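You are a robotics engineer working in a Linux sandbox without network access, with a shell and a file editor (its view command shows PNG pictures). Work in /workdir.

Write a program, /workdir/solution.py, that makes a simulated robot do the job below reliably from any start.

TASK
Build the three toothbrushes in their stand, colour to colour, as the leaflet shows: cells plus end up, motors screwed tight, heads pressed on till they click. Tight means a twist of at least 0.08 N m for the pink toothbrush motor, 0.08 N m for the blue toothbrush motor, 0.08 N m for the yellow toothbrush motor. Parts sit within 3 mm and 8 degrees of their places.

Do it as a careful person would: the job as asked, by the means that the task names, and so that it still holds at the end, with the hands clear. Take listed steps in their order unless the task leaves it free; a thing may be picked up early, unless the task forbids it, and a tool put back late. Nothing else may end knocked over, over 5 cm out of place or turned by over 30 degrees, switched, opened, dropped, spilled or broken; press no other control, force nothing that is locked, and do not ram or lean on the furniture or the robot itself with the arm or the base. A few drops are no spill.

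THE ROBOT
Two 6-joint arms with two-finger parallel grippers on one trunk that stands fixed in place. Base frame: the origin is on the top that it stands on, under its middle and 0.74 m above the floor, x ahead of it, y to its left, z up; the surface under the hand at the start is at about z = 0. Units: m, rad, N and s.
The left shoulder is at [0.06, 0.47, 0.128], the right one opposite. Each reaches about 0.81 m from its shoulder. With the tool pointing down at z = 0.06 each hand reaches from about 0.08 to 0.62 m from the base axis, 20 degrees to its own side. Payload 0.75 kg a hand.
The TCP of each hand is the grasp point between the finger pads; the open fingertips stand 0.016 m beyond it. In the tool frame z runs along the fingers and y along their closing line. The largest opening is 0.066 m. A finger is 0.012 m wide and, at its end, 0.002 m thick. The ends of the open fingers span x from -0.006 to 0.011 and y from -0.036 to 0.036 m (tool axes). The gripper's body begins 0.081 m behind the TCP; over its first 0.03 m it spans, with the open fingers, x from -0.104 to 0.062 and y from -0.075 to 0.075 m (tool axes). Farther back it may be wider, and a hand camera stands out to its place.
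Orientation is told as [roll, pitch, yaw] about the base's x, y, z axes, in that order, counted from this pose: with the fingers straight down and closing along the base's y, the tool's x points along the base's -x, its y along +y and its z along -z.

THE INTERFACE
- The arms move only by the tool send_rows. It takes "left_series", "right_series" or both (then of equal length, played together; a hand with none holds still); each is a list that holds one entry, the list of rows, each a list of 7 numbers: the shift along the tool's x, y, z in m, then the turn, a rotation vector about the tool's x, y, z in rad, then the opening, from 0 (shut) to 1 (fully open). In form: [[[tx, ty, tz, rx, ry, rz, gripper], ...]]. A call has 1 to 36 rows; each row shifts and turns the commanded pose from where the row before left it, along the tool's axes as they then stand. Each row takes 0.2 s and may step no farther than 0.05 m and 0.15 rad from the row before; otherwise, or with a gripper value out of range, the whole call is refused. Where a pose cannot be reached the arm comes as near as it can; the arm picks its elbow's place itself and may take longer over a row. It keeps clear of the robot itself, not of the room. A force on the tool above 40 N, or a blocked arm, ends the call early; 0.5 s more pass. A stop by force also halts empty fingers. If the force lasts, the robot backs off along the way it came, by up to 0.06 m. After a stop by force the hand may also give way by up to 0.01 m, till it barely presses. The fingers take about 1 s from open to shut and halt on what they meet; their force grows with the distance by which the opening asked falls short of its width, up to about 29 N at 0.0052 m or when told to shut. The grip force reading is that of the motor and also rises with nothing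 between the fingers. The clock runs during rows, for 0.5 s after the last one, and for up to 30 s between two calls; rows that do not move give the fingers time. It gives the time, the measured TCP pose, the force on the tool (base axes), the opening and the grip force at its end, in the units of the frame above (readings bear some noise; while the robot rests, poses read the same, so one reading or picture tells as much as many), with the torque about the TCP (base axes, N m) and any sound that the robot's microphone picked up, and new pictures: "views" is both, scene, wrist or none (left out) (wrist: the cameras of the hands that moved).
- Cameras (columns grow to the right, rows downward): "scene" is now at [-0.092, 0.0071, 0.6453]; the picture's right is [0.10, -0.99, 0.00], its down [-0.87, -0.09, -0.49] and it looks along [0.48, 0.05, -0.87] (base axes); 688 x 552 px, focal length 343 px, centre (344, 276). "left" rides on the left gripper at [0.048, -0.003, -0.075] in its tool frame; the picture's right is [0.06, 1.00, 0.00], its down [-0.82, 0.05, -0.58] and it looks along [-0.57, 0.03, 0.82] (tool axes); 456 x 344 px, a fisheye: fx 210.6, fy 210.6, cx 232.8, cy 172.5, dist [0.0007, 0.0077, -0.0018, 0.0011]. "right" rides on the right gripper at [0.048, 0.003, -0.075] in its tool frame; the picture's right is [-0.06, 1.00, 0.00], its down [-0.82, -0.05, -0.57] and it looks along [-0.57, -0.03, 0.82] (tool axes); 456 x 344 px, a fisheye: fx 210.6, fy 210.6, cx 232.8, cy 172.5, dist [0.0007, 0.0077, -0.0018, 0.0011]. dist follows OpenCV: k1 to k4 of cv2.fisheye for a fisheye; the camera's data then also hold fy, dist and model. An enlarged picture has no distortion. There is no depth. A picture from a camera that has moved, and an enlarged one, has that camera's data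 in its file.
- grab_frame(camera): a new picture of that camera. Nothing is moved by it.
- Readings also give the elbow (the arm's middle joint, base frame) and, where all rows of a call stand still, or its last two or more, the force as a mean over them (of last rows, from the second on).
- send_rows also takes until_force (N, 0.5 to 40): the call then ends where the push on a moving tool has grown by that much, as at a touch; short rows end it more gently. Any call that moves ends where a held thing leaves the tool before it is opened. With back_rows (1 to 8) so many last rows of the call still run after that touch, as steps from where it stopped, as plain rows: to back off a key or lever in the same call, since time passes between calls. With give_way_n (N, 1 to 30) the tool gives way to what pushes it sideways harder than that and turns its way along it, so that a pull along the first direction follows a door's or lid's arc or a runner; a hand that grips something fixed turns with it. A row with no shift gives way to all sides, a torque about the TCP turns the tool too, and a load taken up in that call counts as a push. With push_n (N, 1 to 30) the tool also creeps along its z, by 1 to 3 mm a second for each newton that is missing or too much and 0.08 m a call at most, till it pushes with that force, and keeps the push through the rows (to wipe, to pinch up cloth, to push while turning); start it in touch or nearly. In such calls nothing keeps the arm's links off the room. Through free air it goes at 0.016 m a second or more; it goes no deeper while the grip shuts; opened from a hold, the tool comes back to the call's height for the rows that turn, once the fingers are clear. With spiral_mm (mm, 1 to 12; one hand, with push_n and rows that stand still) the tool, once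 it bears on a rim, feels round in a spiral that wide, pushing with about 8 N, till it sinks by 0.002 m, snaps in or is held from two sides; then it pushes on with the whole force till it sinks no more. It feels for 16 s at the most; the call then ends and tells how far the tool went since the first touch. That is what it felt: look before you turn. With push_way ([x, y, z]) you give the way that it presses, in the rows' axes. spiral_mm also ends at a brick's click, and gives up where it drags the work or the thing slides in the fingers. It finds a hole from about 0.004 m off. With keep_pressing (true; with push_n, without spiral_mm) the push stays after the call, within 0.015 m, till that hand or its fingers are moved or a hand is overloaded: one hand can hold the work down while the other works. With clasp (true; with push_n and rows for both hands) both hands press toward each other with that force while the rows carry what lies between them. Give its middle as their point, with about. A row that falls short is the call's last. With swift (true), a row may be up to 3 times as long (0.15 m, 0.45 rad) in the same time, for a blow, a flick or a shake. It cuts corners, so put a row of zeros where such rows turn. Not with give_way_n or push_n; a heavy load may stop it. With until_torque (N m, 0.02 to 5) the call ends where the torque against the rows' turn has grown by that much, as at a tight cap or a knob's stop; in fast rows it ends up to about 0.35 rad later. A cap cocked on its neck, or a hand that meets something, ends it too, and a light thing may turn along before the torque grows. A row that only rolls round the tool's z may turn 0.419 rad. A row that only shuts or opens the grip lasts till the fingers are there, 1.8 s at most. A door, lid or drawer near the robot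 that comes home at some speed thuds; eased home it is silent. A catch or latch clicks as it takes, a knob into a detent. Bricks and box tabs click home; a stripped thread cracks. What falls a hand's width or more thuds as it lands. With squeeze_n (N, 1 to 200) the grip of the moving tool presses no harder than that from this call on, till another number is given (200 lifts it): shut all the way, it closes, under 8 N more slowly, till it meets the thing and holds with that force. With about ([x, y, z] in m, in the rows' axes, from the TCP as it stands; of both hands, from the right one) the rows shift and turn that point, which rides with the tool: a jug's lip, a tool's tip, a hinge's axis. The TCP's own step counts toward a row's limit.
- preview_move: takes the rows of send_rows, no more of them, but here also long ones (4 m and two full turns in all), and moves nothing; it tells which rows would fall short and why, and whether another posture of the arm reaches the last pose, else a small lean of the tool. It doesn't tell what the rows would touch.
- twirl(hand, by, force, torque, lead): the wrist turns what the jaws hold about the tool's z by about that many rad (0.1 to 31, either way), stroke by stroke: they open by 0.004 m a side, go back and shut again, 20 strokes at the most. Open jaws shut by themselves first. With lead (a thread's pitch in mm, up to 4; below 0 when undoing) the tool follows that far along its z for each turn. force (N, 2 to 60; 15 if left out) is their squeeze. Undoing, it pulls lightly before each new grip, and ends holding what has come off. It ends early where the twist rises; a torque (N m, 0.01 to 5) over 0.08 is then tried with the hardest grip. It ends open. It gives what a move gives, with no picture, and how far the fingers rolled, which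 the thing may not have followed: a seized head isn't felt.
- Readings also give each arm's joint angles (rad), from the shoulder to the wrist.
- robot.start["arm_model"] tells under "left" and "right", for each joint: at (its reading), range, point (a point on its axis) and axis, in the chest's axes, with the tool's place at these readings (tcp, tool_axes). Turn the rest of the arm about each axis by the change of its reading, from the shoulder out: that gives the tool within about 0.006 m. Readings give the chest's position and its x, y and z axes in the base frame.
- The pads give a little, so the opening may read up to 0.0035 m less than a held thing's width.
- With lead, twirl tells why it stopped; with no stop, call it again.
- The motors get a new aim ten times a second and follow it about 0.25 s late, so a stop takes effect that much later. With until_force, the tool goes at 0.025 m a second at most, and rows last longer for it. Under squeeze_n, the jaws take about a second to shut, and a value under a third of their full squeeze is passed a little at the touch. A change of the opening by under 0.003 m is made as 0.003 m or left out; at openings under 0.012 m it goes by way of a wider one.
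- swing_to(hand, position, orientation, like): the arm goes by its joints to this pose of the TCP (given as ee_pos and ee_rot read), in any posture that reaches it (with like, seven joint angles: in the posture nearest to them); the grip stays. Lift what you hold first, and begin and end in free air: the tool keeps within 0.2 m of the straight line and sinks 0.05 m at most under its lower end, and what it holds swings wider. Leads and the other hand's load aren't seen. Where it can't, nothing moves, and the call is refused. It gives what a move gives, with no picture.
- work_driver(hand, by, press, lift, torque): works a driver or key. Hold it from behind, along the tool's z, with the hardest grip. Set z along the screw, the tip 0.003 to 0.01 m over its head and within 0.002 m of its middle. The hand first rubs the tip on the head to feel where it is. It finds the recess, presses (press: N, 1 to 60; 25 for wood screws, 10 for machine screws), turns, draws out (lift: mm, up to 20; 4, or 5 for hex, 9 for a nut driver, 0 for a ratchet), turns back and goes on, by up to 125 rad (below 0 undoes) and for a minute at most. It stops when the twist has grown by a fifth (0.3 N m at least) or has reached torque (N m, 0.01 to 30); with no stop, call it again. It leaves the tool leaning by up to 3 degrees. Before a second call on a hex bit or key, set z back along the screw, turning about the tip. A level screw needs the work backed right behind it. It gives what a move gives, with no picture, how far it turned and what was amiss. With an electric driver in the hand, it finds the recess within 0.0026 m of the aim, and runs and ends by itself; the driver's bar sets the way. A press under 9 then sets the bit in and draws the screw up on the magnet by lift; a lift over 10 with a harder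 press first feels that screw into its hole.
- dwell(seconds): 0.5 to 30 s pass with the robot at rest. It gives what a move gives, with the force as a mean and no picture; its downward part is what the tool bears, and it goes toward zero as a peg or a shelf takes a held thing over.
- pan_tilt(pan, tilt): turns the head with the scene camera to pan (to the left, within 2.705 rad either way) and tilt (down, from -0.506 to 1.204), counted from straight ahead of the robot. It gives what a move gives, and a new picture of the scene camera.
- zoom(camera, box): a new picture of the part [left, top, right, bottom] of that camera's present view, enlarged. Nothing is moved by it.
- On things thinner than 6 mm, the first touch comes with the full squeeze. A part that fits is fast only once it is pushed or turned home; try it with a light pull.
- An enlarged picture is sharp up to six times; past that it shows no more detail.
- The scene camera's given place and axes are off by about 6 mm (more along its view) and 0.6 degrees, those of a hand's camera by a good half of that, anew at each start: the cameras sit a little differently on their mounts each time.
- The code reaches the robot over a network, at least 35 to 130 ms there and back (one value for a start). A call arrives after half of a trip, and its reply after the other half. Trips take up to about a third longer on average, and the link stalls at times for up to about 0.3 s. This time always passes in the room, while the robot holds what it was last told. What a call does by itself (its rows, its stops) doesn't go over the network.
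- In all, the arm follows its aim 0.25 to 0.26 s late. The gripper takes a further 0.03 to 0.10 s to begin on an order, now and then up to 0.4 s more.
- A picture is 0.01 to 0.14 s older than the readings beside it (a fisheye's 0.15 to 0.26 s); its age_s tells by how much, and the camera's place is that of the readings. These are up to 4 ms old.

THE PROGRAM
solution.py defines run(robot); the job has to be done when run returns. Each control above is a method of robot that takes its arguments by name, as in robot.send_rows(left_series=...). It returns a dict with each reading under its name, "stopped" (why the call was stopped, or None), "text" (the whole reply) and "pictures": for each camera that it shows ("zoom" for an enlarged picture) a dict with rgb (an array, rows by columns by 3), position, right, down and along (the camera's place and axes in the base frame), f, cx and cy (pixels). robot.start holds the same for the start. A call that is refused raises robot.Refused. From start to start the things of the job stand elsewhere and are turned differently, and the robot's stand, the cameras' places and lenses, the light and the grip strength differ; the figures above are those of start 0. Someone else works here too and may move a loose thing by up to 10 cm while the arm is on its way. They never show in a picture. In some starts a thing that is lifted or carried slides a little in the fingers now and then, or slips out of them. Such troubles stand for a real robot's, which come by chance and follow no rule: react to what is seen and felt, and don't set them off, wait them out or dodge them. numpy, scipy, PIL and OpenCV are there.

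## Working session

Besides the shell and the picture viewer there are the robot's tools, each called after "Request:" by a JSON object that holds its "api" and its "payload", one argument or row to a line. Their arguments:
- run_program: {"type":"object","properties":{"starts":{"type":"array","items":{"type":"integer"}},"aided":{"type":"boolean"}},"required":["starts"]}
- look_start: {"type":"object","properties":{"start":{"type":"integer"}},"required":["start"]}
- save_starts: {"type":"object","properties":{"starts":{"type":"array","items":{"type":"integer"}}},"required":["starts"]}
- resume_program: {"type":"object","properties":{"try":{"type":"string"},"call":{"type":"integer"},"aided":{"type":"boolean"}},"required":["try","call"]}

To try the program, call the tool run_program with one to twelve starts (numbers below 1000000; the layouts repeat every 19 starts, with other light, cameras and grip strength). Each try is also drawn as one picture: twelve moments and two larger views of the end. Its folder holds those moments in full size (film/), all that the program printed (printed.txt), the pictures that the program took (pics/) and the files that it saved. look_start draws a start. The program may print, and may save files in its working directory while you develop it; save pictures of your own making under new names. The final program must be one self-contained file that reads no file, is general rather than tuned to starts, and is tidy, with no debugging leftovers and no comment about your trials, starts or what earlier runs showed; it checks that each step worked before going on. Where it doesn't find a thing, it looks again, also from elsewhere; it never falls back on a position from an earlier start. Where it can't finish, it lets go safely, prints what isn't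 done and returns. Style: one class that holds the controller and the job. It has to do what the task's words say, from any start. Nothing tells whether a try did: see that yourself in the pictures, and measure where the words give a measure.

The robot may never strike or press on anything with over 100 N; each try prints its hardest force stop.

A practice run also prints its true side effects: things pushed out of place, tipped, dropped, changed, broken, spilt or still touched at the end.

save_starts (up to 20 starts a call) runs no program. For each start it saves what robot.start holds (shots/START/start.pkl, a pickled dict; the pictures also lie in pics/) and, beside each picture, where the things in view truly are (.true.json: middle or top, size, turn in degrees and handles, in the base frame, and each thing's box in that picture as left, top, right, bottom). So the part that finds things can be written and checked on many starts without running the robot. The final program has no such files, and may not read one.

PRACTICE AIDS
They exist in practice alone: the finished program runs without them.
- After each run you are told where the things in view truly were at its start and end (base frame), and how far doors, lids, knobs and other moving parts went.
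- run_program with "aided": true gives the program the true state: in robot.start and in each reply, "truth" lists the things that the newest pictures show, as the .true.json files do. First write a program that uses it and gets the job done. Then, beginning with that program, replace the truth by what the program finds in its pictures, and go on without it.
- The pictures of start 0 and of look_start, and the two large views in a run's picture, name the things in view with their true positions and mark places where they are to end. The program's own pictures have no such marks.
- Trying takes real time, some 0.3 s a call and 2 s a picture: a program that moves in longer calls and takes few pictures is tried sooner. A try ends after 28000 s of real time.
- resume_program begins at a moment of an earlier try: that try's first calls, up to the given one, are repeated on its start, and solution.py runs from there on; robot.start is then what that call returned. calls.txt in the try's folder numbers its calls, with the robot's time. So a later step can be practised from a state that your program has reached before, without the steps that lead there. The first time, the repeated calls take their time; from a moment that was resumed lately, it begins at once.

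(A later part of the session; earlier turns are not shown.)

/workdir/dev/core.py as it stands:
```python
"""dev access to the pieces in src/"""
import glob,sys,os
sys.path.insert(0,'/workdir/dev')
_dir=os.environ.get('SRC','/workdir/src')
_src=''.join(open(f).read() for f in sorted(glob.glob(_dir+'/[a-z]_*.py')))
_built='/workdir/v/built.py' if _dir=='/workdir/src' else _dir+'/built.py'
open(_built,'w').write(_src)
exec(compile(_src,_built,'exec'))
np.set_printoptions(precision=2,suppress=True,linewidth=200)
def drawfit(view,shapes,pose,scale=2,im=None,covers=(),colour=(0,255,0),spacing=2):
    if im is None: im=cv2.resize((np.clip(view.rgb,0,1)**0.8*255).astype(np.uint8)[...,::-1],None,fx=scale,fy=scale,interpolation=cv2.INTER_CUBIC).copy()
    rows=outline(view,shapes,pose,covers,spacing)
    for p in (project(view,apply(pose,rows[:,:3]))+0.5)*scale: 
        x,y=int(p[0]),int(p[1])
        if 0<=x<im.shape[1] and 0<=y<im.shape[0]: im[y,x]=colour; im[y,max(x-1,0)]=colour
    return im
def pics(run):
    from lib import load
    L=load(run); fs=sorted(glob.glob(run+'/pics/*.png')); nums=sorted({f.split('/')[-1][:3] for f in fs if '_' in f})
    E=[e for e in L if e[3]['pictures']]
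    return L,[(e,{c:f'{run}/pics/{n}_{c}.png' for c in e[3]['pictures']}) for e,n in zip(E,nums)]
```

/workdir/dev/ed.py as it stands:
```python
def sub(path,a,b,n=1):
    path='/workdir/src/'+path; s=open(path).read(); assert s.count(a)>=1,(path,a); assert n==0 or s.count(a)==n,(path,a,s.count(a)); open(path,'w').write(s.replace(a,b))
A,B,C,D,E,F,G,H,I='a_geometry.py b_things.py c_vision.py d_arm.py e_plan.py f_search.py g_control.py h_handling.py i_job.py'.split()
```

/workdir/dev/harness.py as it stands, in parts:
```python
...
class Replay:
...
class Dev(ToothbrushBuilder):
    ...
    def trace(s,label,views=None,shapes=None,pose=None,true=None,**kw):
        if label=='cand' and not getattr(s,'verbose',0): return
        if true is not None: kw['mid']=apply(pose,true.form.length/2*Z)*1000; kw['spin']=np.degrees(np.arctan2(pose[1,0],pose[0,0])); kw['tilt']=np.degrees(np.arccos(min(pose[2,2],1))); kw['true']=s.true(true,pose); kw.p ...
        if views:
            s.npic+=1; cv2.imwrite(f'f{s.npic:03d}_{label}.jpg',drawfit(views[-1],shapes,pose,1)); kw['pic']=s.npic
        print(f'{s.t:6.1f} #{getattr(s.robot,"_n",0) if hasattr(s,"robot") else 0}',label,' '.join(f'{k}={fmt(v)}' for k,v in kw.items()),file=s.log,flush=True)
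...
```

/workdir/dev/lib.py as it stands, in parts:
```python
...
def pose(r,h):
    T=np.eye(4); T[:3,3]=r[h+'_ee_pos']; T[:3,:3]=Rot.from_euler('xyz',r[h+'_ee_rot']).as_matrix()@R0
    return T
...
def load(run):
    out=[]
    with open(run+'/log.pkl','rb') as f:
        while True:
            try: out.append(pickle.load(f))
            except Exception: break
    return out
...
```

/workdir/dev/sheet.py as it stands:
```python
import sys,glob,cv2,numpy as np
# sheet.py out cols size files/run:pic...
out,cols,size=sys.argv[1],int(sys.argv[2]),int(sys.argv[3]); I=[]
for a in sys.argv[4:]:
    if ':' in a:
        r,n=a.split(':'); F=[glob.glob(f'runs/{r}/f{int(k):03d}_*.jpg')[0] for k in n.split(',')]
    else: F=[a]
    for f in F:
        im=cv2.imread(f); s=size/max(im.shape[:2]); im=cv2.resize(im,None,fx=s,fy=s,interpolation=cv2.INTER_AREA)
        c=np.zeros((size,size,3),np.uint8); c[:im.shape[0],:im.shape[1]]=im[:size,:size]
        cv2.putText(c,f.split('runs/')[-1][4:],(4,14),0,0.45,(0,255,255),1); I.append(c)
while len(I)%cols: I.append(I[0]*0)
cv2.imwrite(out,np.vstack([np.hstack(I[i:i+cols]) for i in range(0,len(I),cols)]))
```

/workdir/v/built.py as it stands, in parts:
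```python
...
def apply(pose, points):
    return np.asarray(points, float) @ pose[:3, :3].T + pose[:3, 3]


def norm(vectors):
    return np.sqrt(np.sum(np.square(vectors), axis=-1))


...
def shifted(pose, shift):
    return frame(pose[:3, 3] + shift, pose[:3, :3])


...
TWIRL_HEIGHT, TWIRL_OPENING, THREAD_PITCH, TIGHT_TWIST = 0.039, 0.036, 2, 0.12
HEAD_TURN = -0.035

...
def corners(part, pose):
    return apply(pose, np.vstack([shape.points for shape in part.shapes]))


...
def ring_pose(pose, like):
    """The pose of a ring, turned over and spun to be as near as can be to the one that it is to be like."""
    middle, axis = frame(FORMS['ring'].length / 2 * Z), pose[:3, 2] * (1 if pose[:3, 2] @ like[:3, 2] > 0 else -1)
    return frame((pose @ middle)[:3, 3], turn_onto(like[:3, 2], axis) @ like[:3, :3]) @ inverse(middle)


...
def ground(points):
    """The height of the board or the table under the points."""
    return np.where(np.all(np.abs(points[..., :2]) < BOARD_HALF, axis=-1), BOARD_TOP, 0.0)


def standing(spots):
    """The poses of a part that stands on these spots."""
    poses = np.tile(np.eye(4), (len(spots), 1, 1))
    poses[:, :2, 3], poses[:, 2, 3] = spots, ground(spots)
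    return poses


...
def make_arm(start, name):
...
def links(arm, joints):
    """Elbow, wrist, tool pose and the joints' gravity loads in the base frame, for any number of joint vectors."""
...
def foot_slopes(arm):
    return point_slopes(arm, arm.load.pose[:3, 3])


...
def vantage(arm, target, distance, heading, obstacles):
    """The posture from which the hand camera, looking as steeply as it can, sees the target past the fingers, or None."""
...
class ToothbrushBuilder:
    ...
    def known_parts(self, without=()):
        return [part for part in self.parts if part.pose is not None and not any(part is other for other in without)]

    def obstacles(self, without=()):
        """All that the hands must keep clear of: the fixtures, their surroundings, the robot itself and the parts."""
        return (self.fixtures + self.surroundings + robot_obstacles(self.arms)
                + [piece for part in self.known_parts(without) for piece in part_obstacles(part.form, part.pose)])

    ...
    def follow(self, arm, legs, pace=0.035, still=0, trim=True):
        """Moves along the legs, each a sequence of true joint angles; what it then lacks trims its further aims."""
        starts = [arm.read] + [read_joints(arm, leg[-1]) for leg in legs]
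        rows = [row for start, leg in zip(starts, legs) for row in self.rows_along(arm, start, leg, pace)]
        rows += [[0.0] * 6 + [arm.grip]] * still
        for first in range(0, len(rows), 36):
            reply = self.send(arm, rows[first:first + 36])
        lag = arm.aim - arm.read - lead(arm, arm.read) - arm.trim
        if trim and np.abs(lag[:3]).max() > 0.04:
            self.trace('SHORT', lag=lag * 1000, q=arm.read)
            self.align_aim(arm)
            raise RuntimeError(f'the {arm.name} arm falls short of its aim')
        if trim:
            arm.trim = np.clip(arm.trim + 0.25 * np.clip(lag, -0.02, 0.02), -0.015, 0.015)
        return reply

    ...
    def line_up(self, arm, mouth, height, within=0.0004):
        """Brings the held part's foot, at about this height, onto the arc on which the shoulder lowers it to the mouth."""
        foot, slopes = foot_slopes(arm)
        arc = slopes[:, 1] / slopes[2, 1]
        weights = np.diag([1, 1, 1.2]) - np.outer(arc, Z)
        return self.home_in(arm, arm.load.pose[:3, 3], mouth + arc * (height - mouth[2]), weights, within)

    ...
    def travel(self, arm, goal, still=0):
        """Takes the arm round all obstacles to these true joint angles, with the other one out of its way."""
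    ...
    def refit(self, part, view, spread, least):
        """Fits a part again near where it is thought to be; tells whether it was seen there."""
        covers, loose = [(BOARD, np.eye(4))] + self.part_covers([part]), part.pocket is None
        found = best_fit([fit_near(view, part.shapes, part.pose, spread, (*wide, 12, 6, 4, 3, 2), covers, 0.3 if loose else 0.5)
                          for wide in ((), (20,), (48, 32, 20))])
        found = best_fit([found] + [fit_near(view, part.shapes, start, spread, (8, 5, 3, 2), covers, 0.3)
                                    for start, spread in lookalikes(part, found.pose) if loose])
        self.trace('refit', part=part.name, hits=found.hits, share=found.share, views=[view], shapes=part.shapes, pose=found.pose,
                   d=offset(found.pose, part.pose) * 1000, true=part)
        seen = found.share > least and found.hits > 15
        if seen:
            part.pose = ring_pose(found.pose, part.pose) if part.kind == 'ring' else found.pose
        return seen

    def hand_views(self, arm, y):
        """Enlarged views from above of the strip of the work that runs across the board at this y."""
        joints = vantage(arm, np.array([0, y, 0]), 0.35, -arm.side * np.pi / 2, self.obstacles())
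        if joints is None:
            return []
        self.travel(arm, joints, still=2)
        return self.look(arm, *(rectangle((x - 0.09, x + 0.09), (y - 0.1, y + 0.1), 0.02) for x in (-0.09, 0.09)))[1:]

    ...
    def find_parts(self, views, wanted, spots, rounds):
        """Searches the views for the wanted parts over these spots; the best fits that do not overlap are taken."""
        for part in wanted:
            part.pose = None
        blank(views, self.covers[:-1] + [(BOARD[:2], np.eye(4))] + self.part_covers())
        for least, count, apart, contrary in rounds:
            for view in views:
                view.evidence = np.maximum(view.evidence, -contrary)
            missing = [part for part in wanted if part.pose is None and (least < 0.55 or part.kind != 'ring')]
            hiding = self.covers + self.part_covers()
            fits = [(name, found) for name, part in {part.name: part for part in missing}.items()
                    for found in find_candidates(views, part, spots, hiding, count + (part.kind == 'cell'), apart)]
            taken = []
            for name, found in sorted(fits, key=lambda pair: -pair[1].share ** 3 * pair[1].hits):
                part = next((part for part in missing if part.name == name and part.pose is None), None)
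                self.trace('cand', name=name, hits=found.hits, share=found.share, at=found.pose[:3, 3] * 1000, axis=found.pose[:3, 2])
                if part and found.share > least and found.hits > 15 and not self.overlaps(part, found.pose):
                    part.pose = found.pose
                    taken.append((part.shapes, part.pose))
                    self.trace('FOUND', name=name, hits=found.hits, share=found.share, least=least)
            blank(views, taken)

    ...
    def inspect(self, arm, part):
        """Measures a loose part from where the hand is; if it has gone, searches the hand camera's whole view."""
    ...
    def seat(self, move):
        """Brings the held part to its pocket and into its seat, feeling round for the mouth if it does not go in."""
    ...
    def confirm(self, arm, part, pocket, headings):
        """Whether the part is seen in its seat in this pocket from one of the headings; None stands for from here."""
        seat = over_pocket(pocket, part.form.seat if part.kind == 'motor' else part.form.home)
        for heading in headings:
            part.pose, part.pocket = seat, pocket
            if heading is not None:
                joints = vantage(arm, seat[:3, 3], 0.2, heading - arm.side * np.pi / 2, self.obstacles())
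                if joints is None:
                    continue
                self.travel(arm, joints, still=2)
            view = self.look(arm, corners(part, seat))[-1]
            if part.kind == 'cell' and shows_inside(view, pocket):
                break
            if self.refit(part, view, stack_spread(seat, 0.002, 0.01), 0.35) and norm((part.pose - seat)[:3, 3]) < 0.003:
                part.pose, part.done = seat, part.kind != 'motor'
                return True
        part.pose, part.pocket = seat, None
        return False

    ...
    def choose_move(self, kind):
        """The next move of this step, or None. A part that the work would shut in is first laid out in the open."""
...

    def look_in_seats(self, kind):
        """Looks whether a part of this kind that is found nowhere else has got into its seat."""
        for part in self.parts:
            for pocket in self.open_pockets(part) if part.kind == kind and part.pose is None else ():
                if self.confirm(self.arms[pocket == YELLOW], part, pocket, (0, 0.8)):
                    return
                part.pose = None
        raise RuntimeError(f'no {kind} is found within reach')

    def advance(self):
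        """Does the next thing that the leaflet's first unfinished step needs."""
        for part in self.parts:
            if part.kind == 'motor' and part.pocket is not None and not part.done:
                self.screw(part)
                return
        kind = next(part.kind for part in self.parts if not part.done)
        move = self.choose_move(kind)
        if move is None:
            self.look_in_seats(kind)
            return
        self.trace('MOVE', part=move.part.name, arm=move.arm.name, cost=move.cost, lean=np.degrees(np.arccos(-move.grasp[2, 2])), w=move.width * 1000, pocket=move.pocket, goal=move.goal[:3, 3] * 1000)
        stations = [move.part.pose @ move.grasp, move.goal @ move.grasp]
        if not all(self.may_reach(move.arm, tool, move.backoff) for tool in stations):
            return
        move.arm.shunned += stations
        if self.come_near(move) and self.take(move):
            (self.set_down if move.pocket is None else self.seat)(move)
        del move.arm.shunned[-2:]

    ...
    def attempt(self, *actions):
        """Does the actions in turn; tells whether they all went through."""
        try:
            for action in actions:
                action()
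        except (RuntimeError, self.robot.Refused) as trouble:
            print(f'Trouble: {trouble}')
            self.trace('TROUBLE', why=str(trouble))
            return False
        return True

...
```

```bash
cd /workdir; for r in runs/030_*; do grep "MOVE part=.* head\|load part=.* head\|refit part=.* head" $r/trace.txt | python3 -c "
import sys,re
out=''
for l in sys.stdin:
    if 'MOVE' in l: out+='\n  '+re.search('part=(\w+)',l)[1][0]+' '+re.search('arm=(\w+)',l)[1][0]+' lean '+re.search('lean=(\S+)',l)[1]
    else:
        m=re.search(r'y(-?[\d.]+)t',l); out+=' | %s %s/%.0f sh%s'%(l.split()[2][0],re.search('spin=(\S+)',l)[1],float(m[1])+90 if m else 99,re.search('share=(\S+)',l)[1][1:4])
print('$r'[-7:],out)
"; done
```

```text
start19 
  b r lean 12 | r 1.93/0 sh.66 | l -2.57/-4 sh.71 | r -2.61/-4 sh.68
  y r lean 12 | r -0.511/0 sh.77 | l -2.02/-2 sh.59 | r -2.21/-2 sh.81
  p l lean 36 | r 2.11/0 sh.72 | l -7.33/-4 sh.50 | l -1.98/1 sh.52 | r 0.956/1 sh.65
start21 
  b r lean 12 | r -0.0101/0 sh.79 | l -3.76/-2 sh.48 | r -0.46/0 sh.72
  p r lean 12 | r -0.0191/0 sh.76 | l -2.86/-2 sh.58 | r -1.31/-1 sh.77
  y r lean 12 | r -0.392/0 sh.71 | l -3.26/-1 sh.59 | r 0.188/0 sh.68
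start22 
  b r lean 12 | r 1.17/0 sh.68 | l -1.72/-3 sh.69 | r -1.92/-3 sh.67
  y r lean 12 | r -0.669/0 sh.72 | l -1.05/-1 sh.54 | r -1.97/-2 sh.73
  p l lean 36 | r 2.35/0 sh.72 | l -61.1/-63 sh.48 | r -59.7/-61 sh.63
  p l lean 24 | r -60.8/-61 sh.76 | l -2.1/-2 sh.49 | r -1.91/-2 sh.77
start28 
  b r lean 12 | r -0.0721/0 sh.85 | l -1.98/-3 sh.46 | r -3.14/-3 sh.77
  p r lean 24 | r 0.128/0 sh.76 | l 0.172/0 sh.50 | r -1.11/-2 sh.77
  y r lean 12 | r 0.639/0 sh.71 | l -3.72/-3 sh.61 | r -0.938/-1 sh.70
start31 
  b r lean 12 | r -0.0482/0 sh.78 | l -4.35/-4 sh.49 | r -2.37/-2 sh.73
  p r lean 12 | r -0.104/0 sh.76 | l -2.07/-2 sh.49 | r -2.02/-2 sh.75
  y r lean 12 | r -0.371/0 sh.70 | l -4.15/-1 sh.61 | r -0.504/1 sh.64
start34 
  b r lean 24 | r -0.542/0 sh.71 | l -2.19/-1 sh.49 | r -1.04/-1 sh.71
  y r lean 12 | r -0.0684/0 sh.71 | l -2.17/-2 sh.50 | r -1.6/-2 sh.62
  p l lean 24 | r 0.956/0 sh.63 | l -4.05/-3 sh.51 | r -0.409/-1 sh.63
start37 
  b r lean 12 | r -0.0724/0 sh.84 | l -2.62/-2 sh.55 | r -1.69/-2 sh.73
  p r lean 12 | r -0.243/0 sh.74 | l -1.72/-2 sh.56 | r -2.09/-2 sh.76
  y r lean 12 | r 0.424/0 sh.70 | l -4.26/-2 sh.63 | r -0.694/0 sh.68
start39 
  b r lean 24 | r -1.01/0 sh.72 | l 0.107/-1 sh.59 | r -3/-3 sh.72
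  y r lean 12 | r -0.352/0 sh.74 | l -2.96/-3 sh.57 | r -2.61/-2 sh.76
  p l lean 24 | r 1.1/0 sh.64 | l -1.91/-6 sh.42 | r -4.27/-6 sh.62
start43 
  b r lean 12 | r 0.0903/0 sh.71 | l -5.55/-5 sh.49 | l -2.02/-2 sh.48 | r -2.13/-2 sh.64
  p r lean 12 | r -0.369/0 sh.76 | l -2.1/-2 sh.54 | r -1.75/-2 sh.75
  y r lean 12 | r -0.392/0 sh.70 | l -3.83/-2 sh.61 | r -0.0457/0 sh.69
start44 
  b r lean 12 | r -0.145/0 sh.86 | l -1.32/-2 sh.54 | r -2.34/-3 sh.8
  p r lean 12 | r -0.431/0 sh.77 | l -1.97/-2 sh.57 | r -1.57/-1 sh.62
  y r lean 12 | r 0.319/0 sh.70 | l -3.32/-2 sh.66 | r -0.329/-1 sh.69
start46 
  b r lean 24 | r 0.0592/0 sh.67 | l -2.1/-2 sh.51 | r -1.49/-2 sh.64
  p r lean 12 | r -0.477/0 sh.73 | l -1.42/-1 sh.49 | r -2.15/-2 sh.68
  y r lean 12 | r 0.532/0 sh.70 | l -4.34/-2 sh.61 | r 0.118/0 sh.68
start49 
  b r lean 24 | r 0.131/0 sh.64 | l -2.21/-2 sh.51 | r -2.2/-2 sh.60
  p r lean 12 | r -0.239/0 sh.73 | l -18.6/-20 sh.50 | l -1.65/-3 sh.48 | r -3.99/-4 sh.81
  y r lean 12 | r -0.189/0 sh.70 | l -4.92/-2 sh.64 | r 0.48/1 sh.68<string>:5: SyntaxWarning: invalid escape sequence '\w'
<string>:5: SyntaxWarning: invalid escape sequence '\w'
<string>:5: SyntaxWarning: invalid escape sequence '\S'
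<string>:7: SyntaxWarning: invalid escape sequence '\S'
<string>:7: SyntaxWarning: invalid escape sequence '\S'
<string>:5: SyntaxWarning: invalid escape sequence '\w'
<string>:5: SyntaxWarning: invalid escape sequence '\w'
<string>:5: SyntaxWarning: invalid escape sequence '\S'
<string>:7: SyntaxWarning: invalid escape sequence '\S'
<string>:7: SyntaxWarning: invalid escape sequence '\S'
<string>:5: SyntaxWarning: invalid escape sequence '\w'
<string>:5: SyntaxWarning: invalid escape sequence '\w'
<string>:5: SyntaxWarning: invalid escape sequence '\S'
<string>:7: SyntaxWarning: invalid escape sequence '\S'
<string>:7: SyntaxWarning: invalid escape sequence '\S'
<string>:5: SyntaxWarning: invalid escape sequence '\w'
<string>:5: SyntaxWarning: invalid escape sequence '\w'
<string>:5: SyntaxWarning: invalid escape sequence '\S'
<string>:7: SyntaxWarning: invalid escape sequence '\S'
<string>:7: SyntaxWarning: invalid escape sequence '\S'
<string>:5: SyntaxWarning: invalid escape sequence '\w'
<string>:5: SyntaxWarning: invalid escape sequence '\w'
<string>:5: SyntaxWarning: invalid escape sequence '\S'
<string>:7: SyntaxWarning: invalid escape sequence '\S'
<string>:7: SyntaxWarning: invalid escape sequence '\S'
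<string>:5: SyntaxWarning: invalid escape sequence '\w'
<string>:5: SyntaxWarning: invalid escape sequence '\w'
<string>:5: SyntaxWarning: invalid escape sequence '\S'
<string>:7: SyntaxWarning: invalid escape sequence '\S'
<string>:7: SyntaxWarning: invalid escape sequence '\S'
<string>:5: SyntaxWarning: invalid escape sequence '\w'
<string>:5: SyntaxWarning: invalid escape sequence '\w'
<string>:5: SyntaxWarning: invalid escape sequence '\S'
<string>:7: SyntaxWarning: invalid escape sequence '\S'
<string>:7: SyntaxWarning: invalid escape sequence '\S'
<string>:5: SyntaxWarning: invalid escape sequence '\w'
<string>:5: SyntaxWarning: invalid escape sequence '\w'
<string>:5: SyntaxWarning: invalid escape sequence '\S'
<string>:7: SyntaxWarning: invalid escape sequence '\S'
<string>:7: SyntaxWarning: invalid escape sequence '\S'
<string>:5: SyntaxWarning: invalid escape sequence '\w'
<string>:5: SyntaxWarning: invalid escape sequence '\w'
<string>:5: SyntaxWarning: invalid escape sequence '\S'
<string>:7: SyntaxWarning: invalid escape sequence '\S'
<string>:7: SyntaxWarning: invalid escape sequence '\S'
<string>:5: SyntaxWarning: invalid escape sequence '\w'
<string>:5: SyntaxWarning: invalid escape sequence '\w'
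<string>:5: SyntaxWarning: invalid escape sequence '\S'
<string>:7: SyntaxWarning: invalid escape sequence '\S'
<string>:7: SyntaxWarning: invalid escape sequence '\S'
<string>:5: SyntaxWarning: invalid escape sequence '\w'
<string>:5: SyntaxWarning: invalid escape sequence '\w'
<string>:5: SyntaxWarning: invalid escape sequence '\S'
<string>:7: SyntaxWarning: invalid escape sequence '\S'
<string>:7: SyntaxWarning: invalid escape sequence '\S'
<string>:5: SyntaxWarning: invalid escape sequence '\w'
<string>:5: SyntaxWarning: invalid escape sequence '\w'
<string>:5: SyntaxWarning: invalid escape sequence '\S'
<string>:7: SyntaxWarning: invalid escape sequence '\S'
<string>:7: SyntaxWarning: invalid escape sequence '\S'
```

```bash
cd /workdir; for r in 030_start39 030_start19 030_start49 029_start32; do grep "load part=.* head" runs/$r/trace.txt | sed "s/.*part=\([a-z]*\).*share=\([0-9.]*\).*pic=/$r \1 \2 /"; done; python3 dev/sheet.py v/a.png 4 480 030_start39:$(grep "load part=pink head" runs/030_start39/trace.txt | sed 's/.*pic=//' | head -1) 030_start19:$(grep "load part=pink head" runs/030_start19/trace.txt | sed 's/.*pic=//' | head -1) 030_start49:$(grep "load part=yellow head" runs/030_start49/trace.txt | sed 's/.*pic=//' | head -1) 029_start32:76
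```

```text
030_start39 blue 0.595 80
030_start39 yellow 0.578 84
030_start39 pink 0.421 88
030_start19 blue 0.712 77
030_start19 yellow 0.597 81
030_start19 pink 0.501 85
030_start19 pink 0.521 87
030_start49 blue 0.513 80
030_start49 pink 0.502 84
030_start49 pink 0.488 86
030_start49 yellow 0.64 90
029_start32 blue 0.684 68
029_start32 yellow 0.534 72
029_start32 pink 0.401 76
029_start32 pink 0.395 77
```

View /workdir/v/a.png

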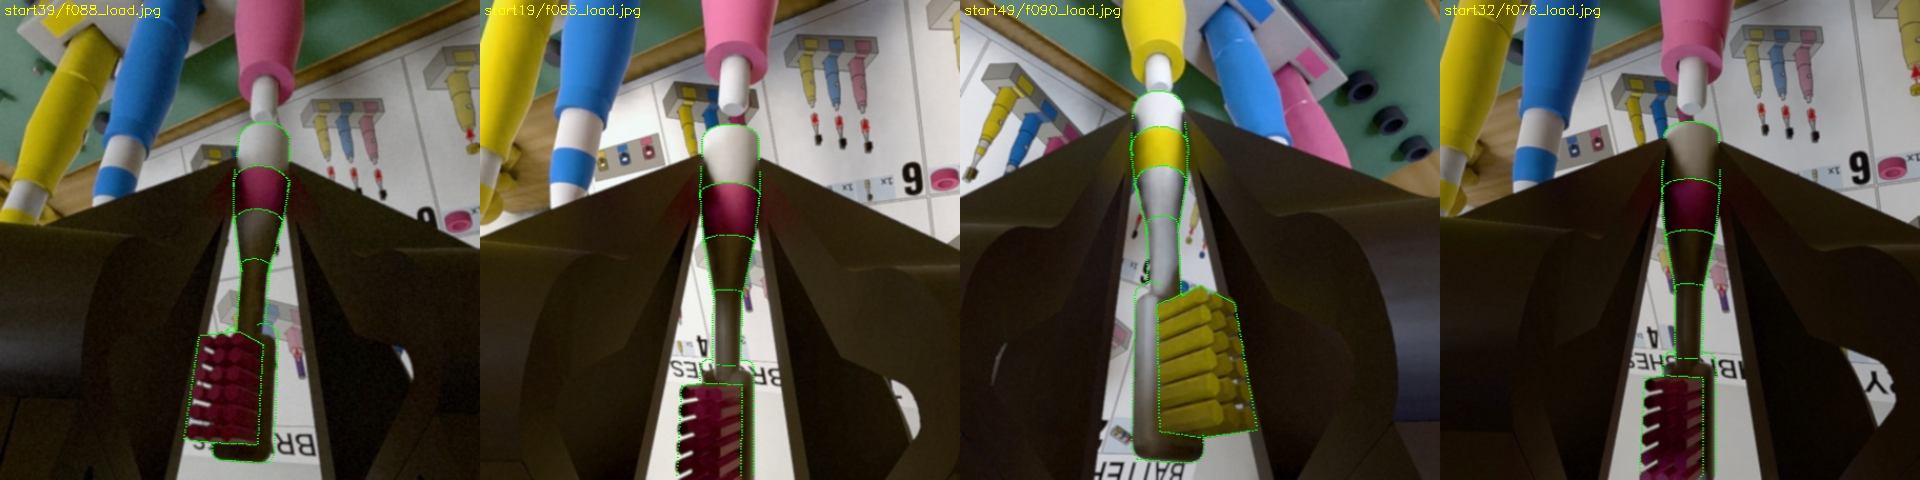

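```bash
cd /workdir; cat > /tmp/t.py <<'E'
import sys; sys.path.insert(0,'/workdir/dev')
from harness import *
for run in sorted(glob.glob('/workdir/runs/0[23][790]_*')):
    if not os.path.exists(run+'/log.pkl') or run.split('/')[-1][:3] not in('027','029','030'): continue
    last={}; out=[]; hands=[]
    for e in load(run):
        r=e[3]
        if 'left_ee_pos' in r: hands=[np.array(r[h+'_ee_pos']) for h in('left','right')]; ops=[r[h+'_gripper_force'] for h in('left','right')]; t=r['t']
        for x in r.get('truth',[]):
            n=x['name']; c=np.array(x['centre'])
            if n.endswith('cell'): continue
            if n in last and norm(c-last[n][0])>0.008 and abs(c[2]-last[n][0][2])<0.016 and c[2]<0.14 and max(ops)<10 and last[n][2]<10 and t-last[n][1]<60:
                out.append(f'{n}@{t:.0f} {(c-last[n][0])*1000} hand {min(norm(h-last[n][0]) for h in hands)*1000:.0f}')
            last[n]=(c,t,max(ops))
    if out: print(run[-11:],*out[:5],sep='\n    ')
E
python3 /tmp/t.py
```

```text
027_start18
    blue toothbrush motor@73 [-7. -7.  0.] hand 51
/027_start4
    blue toothbrush motor@693 [-12. -12.  -1.] hand 47
029_start26
    blue toothbrush motor@63 [-26. -31.  -1.] hand 49
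029_start27
    pink name ring@884 [16. 69.  0.] hand 52
030_start43
    pink name ring@1053 [-31.  53.   0.] hand 53
```

```bash
cd /workdir; export OMP_NUM_THREADS=1; cat > /tmp/e.py <<'E'
import sys; sys.path.insert(0,'/workdir/dev')
from ed import *
sub(G,"        if trim and np.abs(lag[:3]).max() > 0.04:\n","        if trim and norm(links(arm, arm.read + lag).wrist - links(arm, arm.read).wrist) > 0.014:\n")
sub(B,'''def standing(spots):''','''def grounded(part, pose):
    """The pose, raised by a few millimetres where the part would sink into the table or the board."""
    points = corners(part, pose)
    sunk = np.max(ground(points * [1.04, 1.015, 1]) - points[:, 2])
    return shifted(pose, np.clip(sunk - 0.0005, 0, 0.004) * Z)


def standing(spots):''')
sub(G,"            part.pose = ring_pose(found.pose, part.pose) if part.kind == 'ring' else found.pose\n",
      "            part.pose = grounded(part, ring_pose(found.pose, part.pose) if part.kind == 'ring' else found.pose)\n")
sub(G,"                    part.pose = found.pose\n","                    part.pose = grounded(part, found.pose)\n")
sub(B,"HEAD_TURN = -0.035","HEAD_TURN = -0.028")
sub(I,'''    def look_in_seats(self, kind):''','''    def look_closer(self, kind):
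        """Measures the loose parts of this kind from near by."""
        for part in self.known_parts():
            if part.kind == kind and part.pocket is None:
                arm = self.arms[int(part.pose[1, 3] < 0)]
                if self.go_to_see(arm, apply(part.pose, part.form.length / 2 * Z), 0.2):
                    self.inspect(arm, part)

    def look_in_seats(self, kind):''')
sub(I,'''        if move is None:
            self.look_in_seats(kind)
''','''        if move is None:
            self.look_closer(kind)
            move = self.choose_move(kind)
        if move is None:
            self.look_in_seats(kind)
''')
sub(G,'''    def hand_views(self, arm, y):
        """Enlarged views from above of the strip of the work that runs across the board at this y."""
        joints = vantage(arm, np.array([0, y, 0]), 0.35, -arm.side * np.pi / 2, self.obstacles())
        if joints is None:
            return []
        self.travel(arm, joints, still=2)
''','''    def go_to_see(self, arm, target, distance, heading=0.0):
        """Brings the hand camera this near to the target, if it can get there; tells whether it did."""
        joints = vantage(arm, target, distance, heading - arm.side * np.pi / 2, self.obstacles())
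        if joints is not None:
            self.travel(arm, joints, still=2)
        return joints is not None

    def hand_views(self, arm, y):
        """Enlarged views from above of the strip of the work that runs across the board at this y."""
        if not self.go_to_see(arm, y * Y, 0.35):
            return []
''')
sub(H,'''            if heading is not None:
                joints = vantage(arm, seat[:3, 3], 0.2, heading - arm.side * np.pi / 2, self.obstacles())
                if joints is None:
                    continue
                self.travel(arm, joints, still=2)
''','''            if heading is not None and not self.go_to_see(arm, seat[:3, 3], 0.2, heading):
                continue
''')
sub(G,"""        foot, slopes = foot_slopes(arm)
        arc =""","""        _, slopes = foot_slopes(arm)
        arc =""")
sub(I,"except (RuntimeError, self.robot.Refused) as trouble:","except (RuntimeError, ValueError, self.robot.Refused) as trouble:")
E
python3 /tmp/e.py; cat > /tmp/t.py <<'E'
import sys; sys.path.insert(0,'/workdir/dev')
from harness import *
R=Replay('/workdir/runs/030_start22'); arm=make_arm(R.start,'left')
for q,lag in (([1.5,1.,.6,-.5,1.2,1.1],[0.1,21.6,-43.3,6.8,23.8,-15.3]),([1.1,-.2,2.5,-.2,1.3,2.8],[-18.6,31.3,52.7,-13.1,-74.5,1.3]),([1.5,.6,1.2,.2,1.3,1.5],[20.8,11.4,46.4,-2.5,-63.4,20.2])):
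    q=np.array(q); print(norm(links(arm,q+np.array(lag)/1000).wrist-links(arm,q).wrist)*1000)
import re
D=[norm(np.array(l.split('d=[')[1].split(']')[0].split()[:3],float)) for f in glob.glob('/workdir/runs/030*/trace.txt') for l in open(f) if 'travelled' in l]
print(len(D),np.percentile(D,[50,90,99,100]))
E
python3 /tmp/t.py
```

```text
2.495010860826424
20.262722015838527
22.082234793247597
667 [1.5588 2.8806 4.6556 5.8318]
```

```bash
cd /workdir; ls; wc -l src/*
```

```text
dev
mont.py
pics
runs
shots
solution.py
src
start0
v
   176 src/a_geometry.py
   149 src/b_things.py
   185 src/c_vision.py
   153 src/d_arm.py
   398 src/e_plan.py
   212 src/f_search.py
   378 src/g_control.py
   243 src/h_handling.py
   156 src/i_job.py
  2050 total
```

```bash
cd /workdir; export OMP_NUM_THREADS=1; (python3 dev/mock.py full 3 > /tmp/m3.txt 2>&1 &) ; python3 dev/mock.py full 10 > /tmp/m10.txt 2>&1; sleep 20; tail -5 /tmp/m3.txt /tmp/m10.txt; python3 dev/make.py
```

```text
2023 lines; over 120: 43 over 130: 4 max 133tail: option used in invalid context -- 5
```

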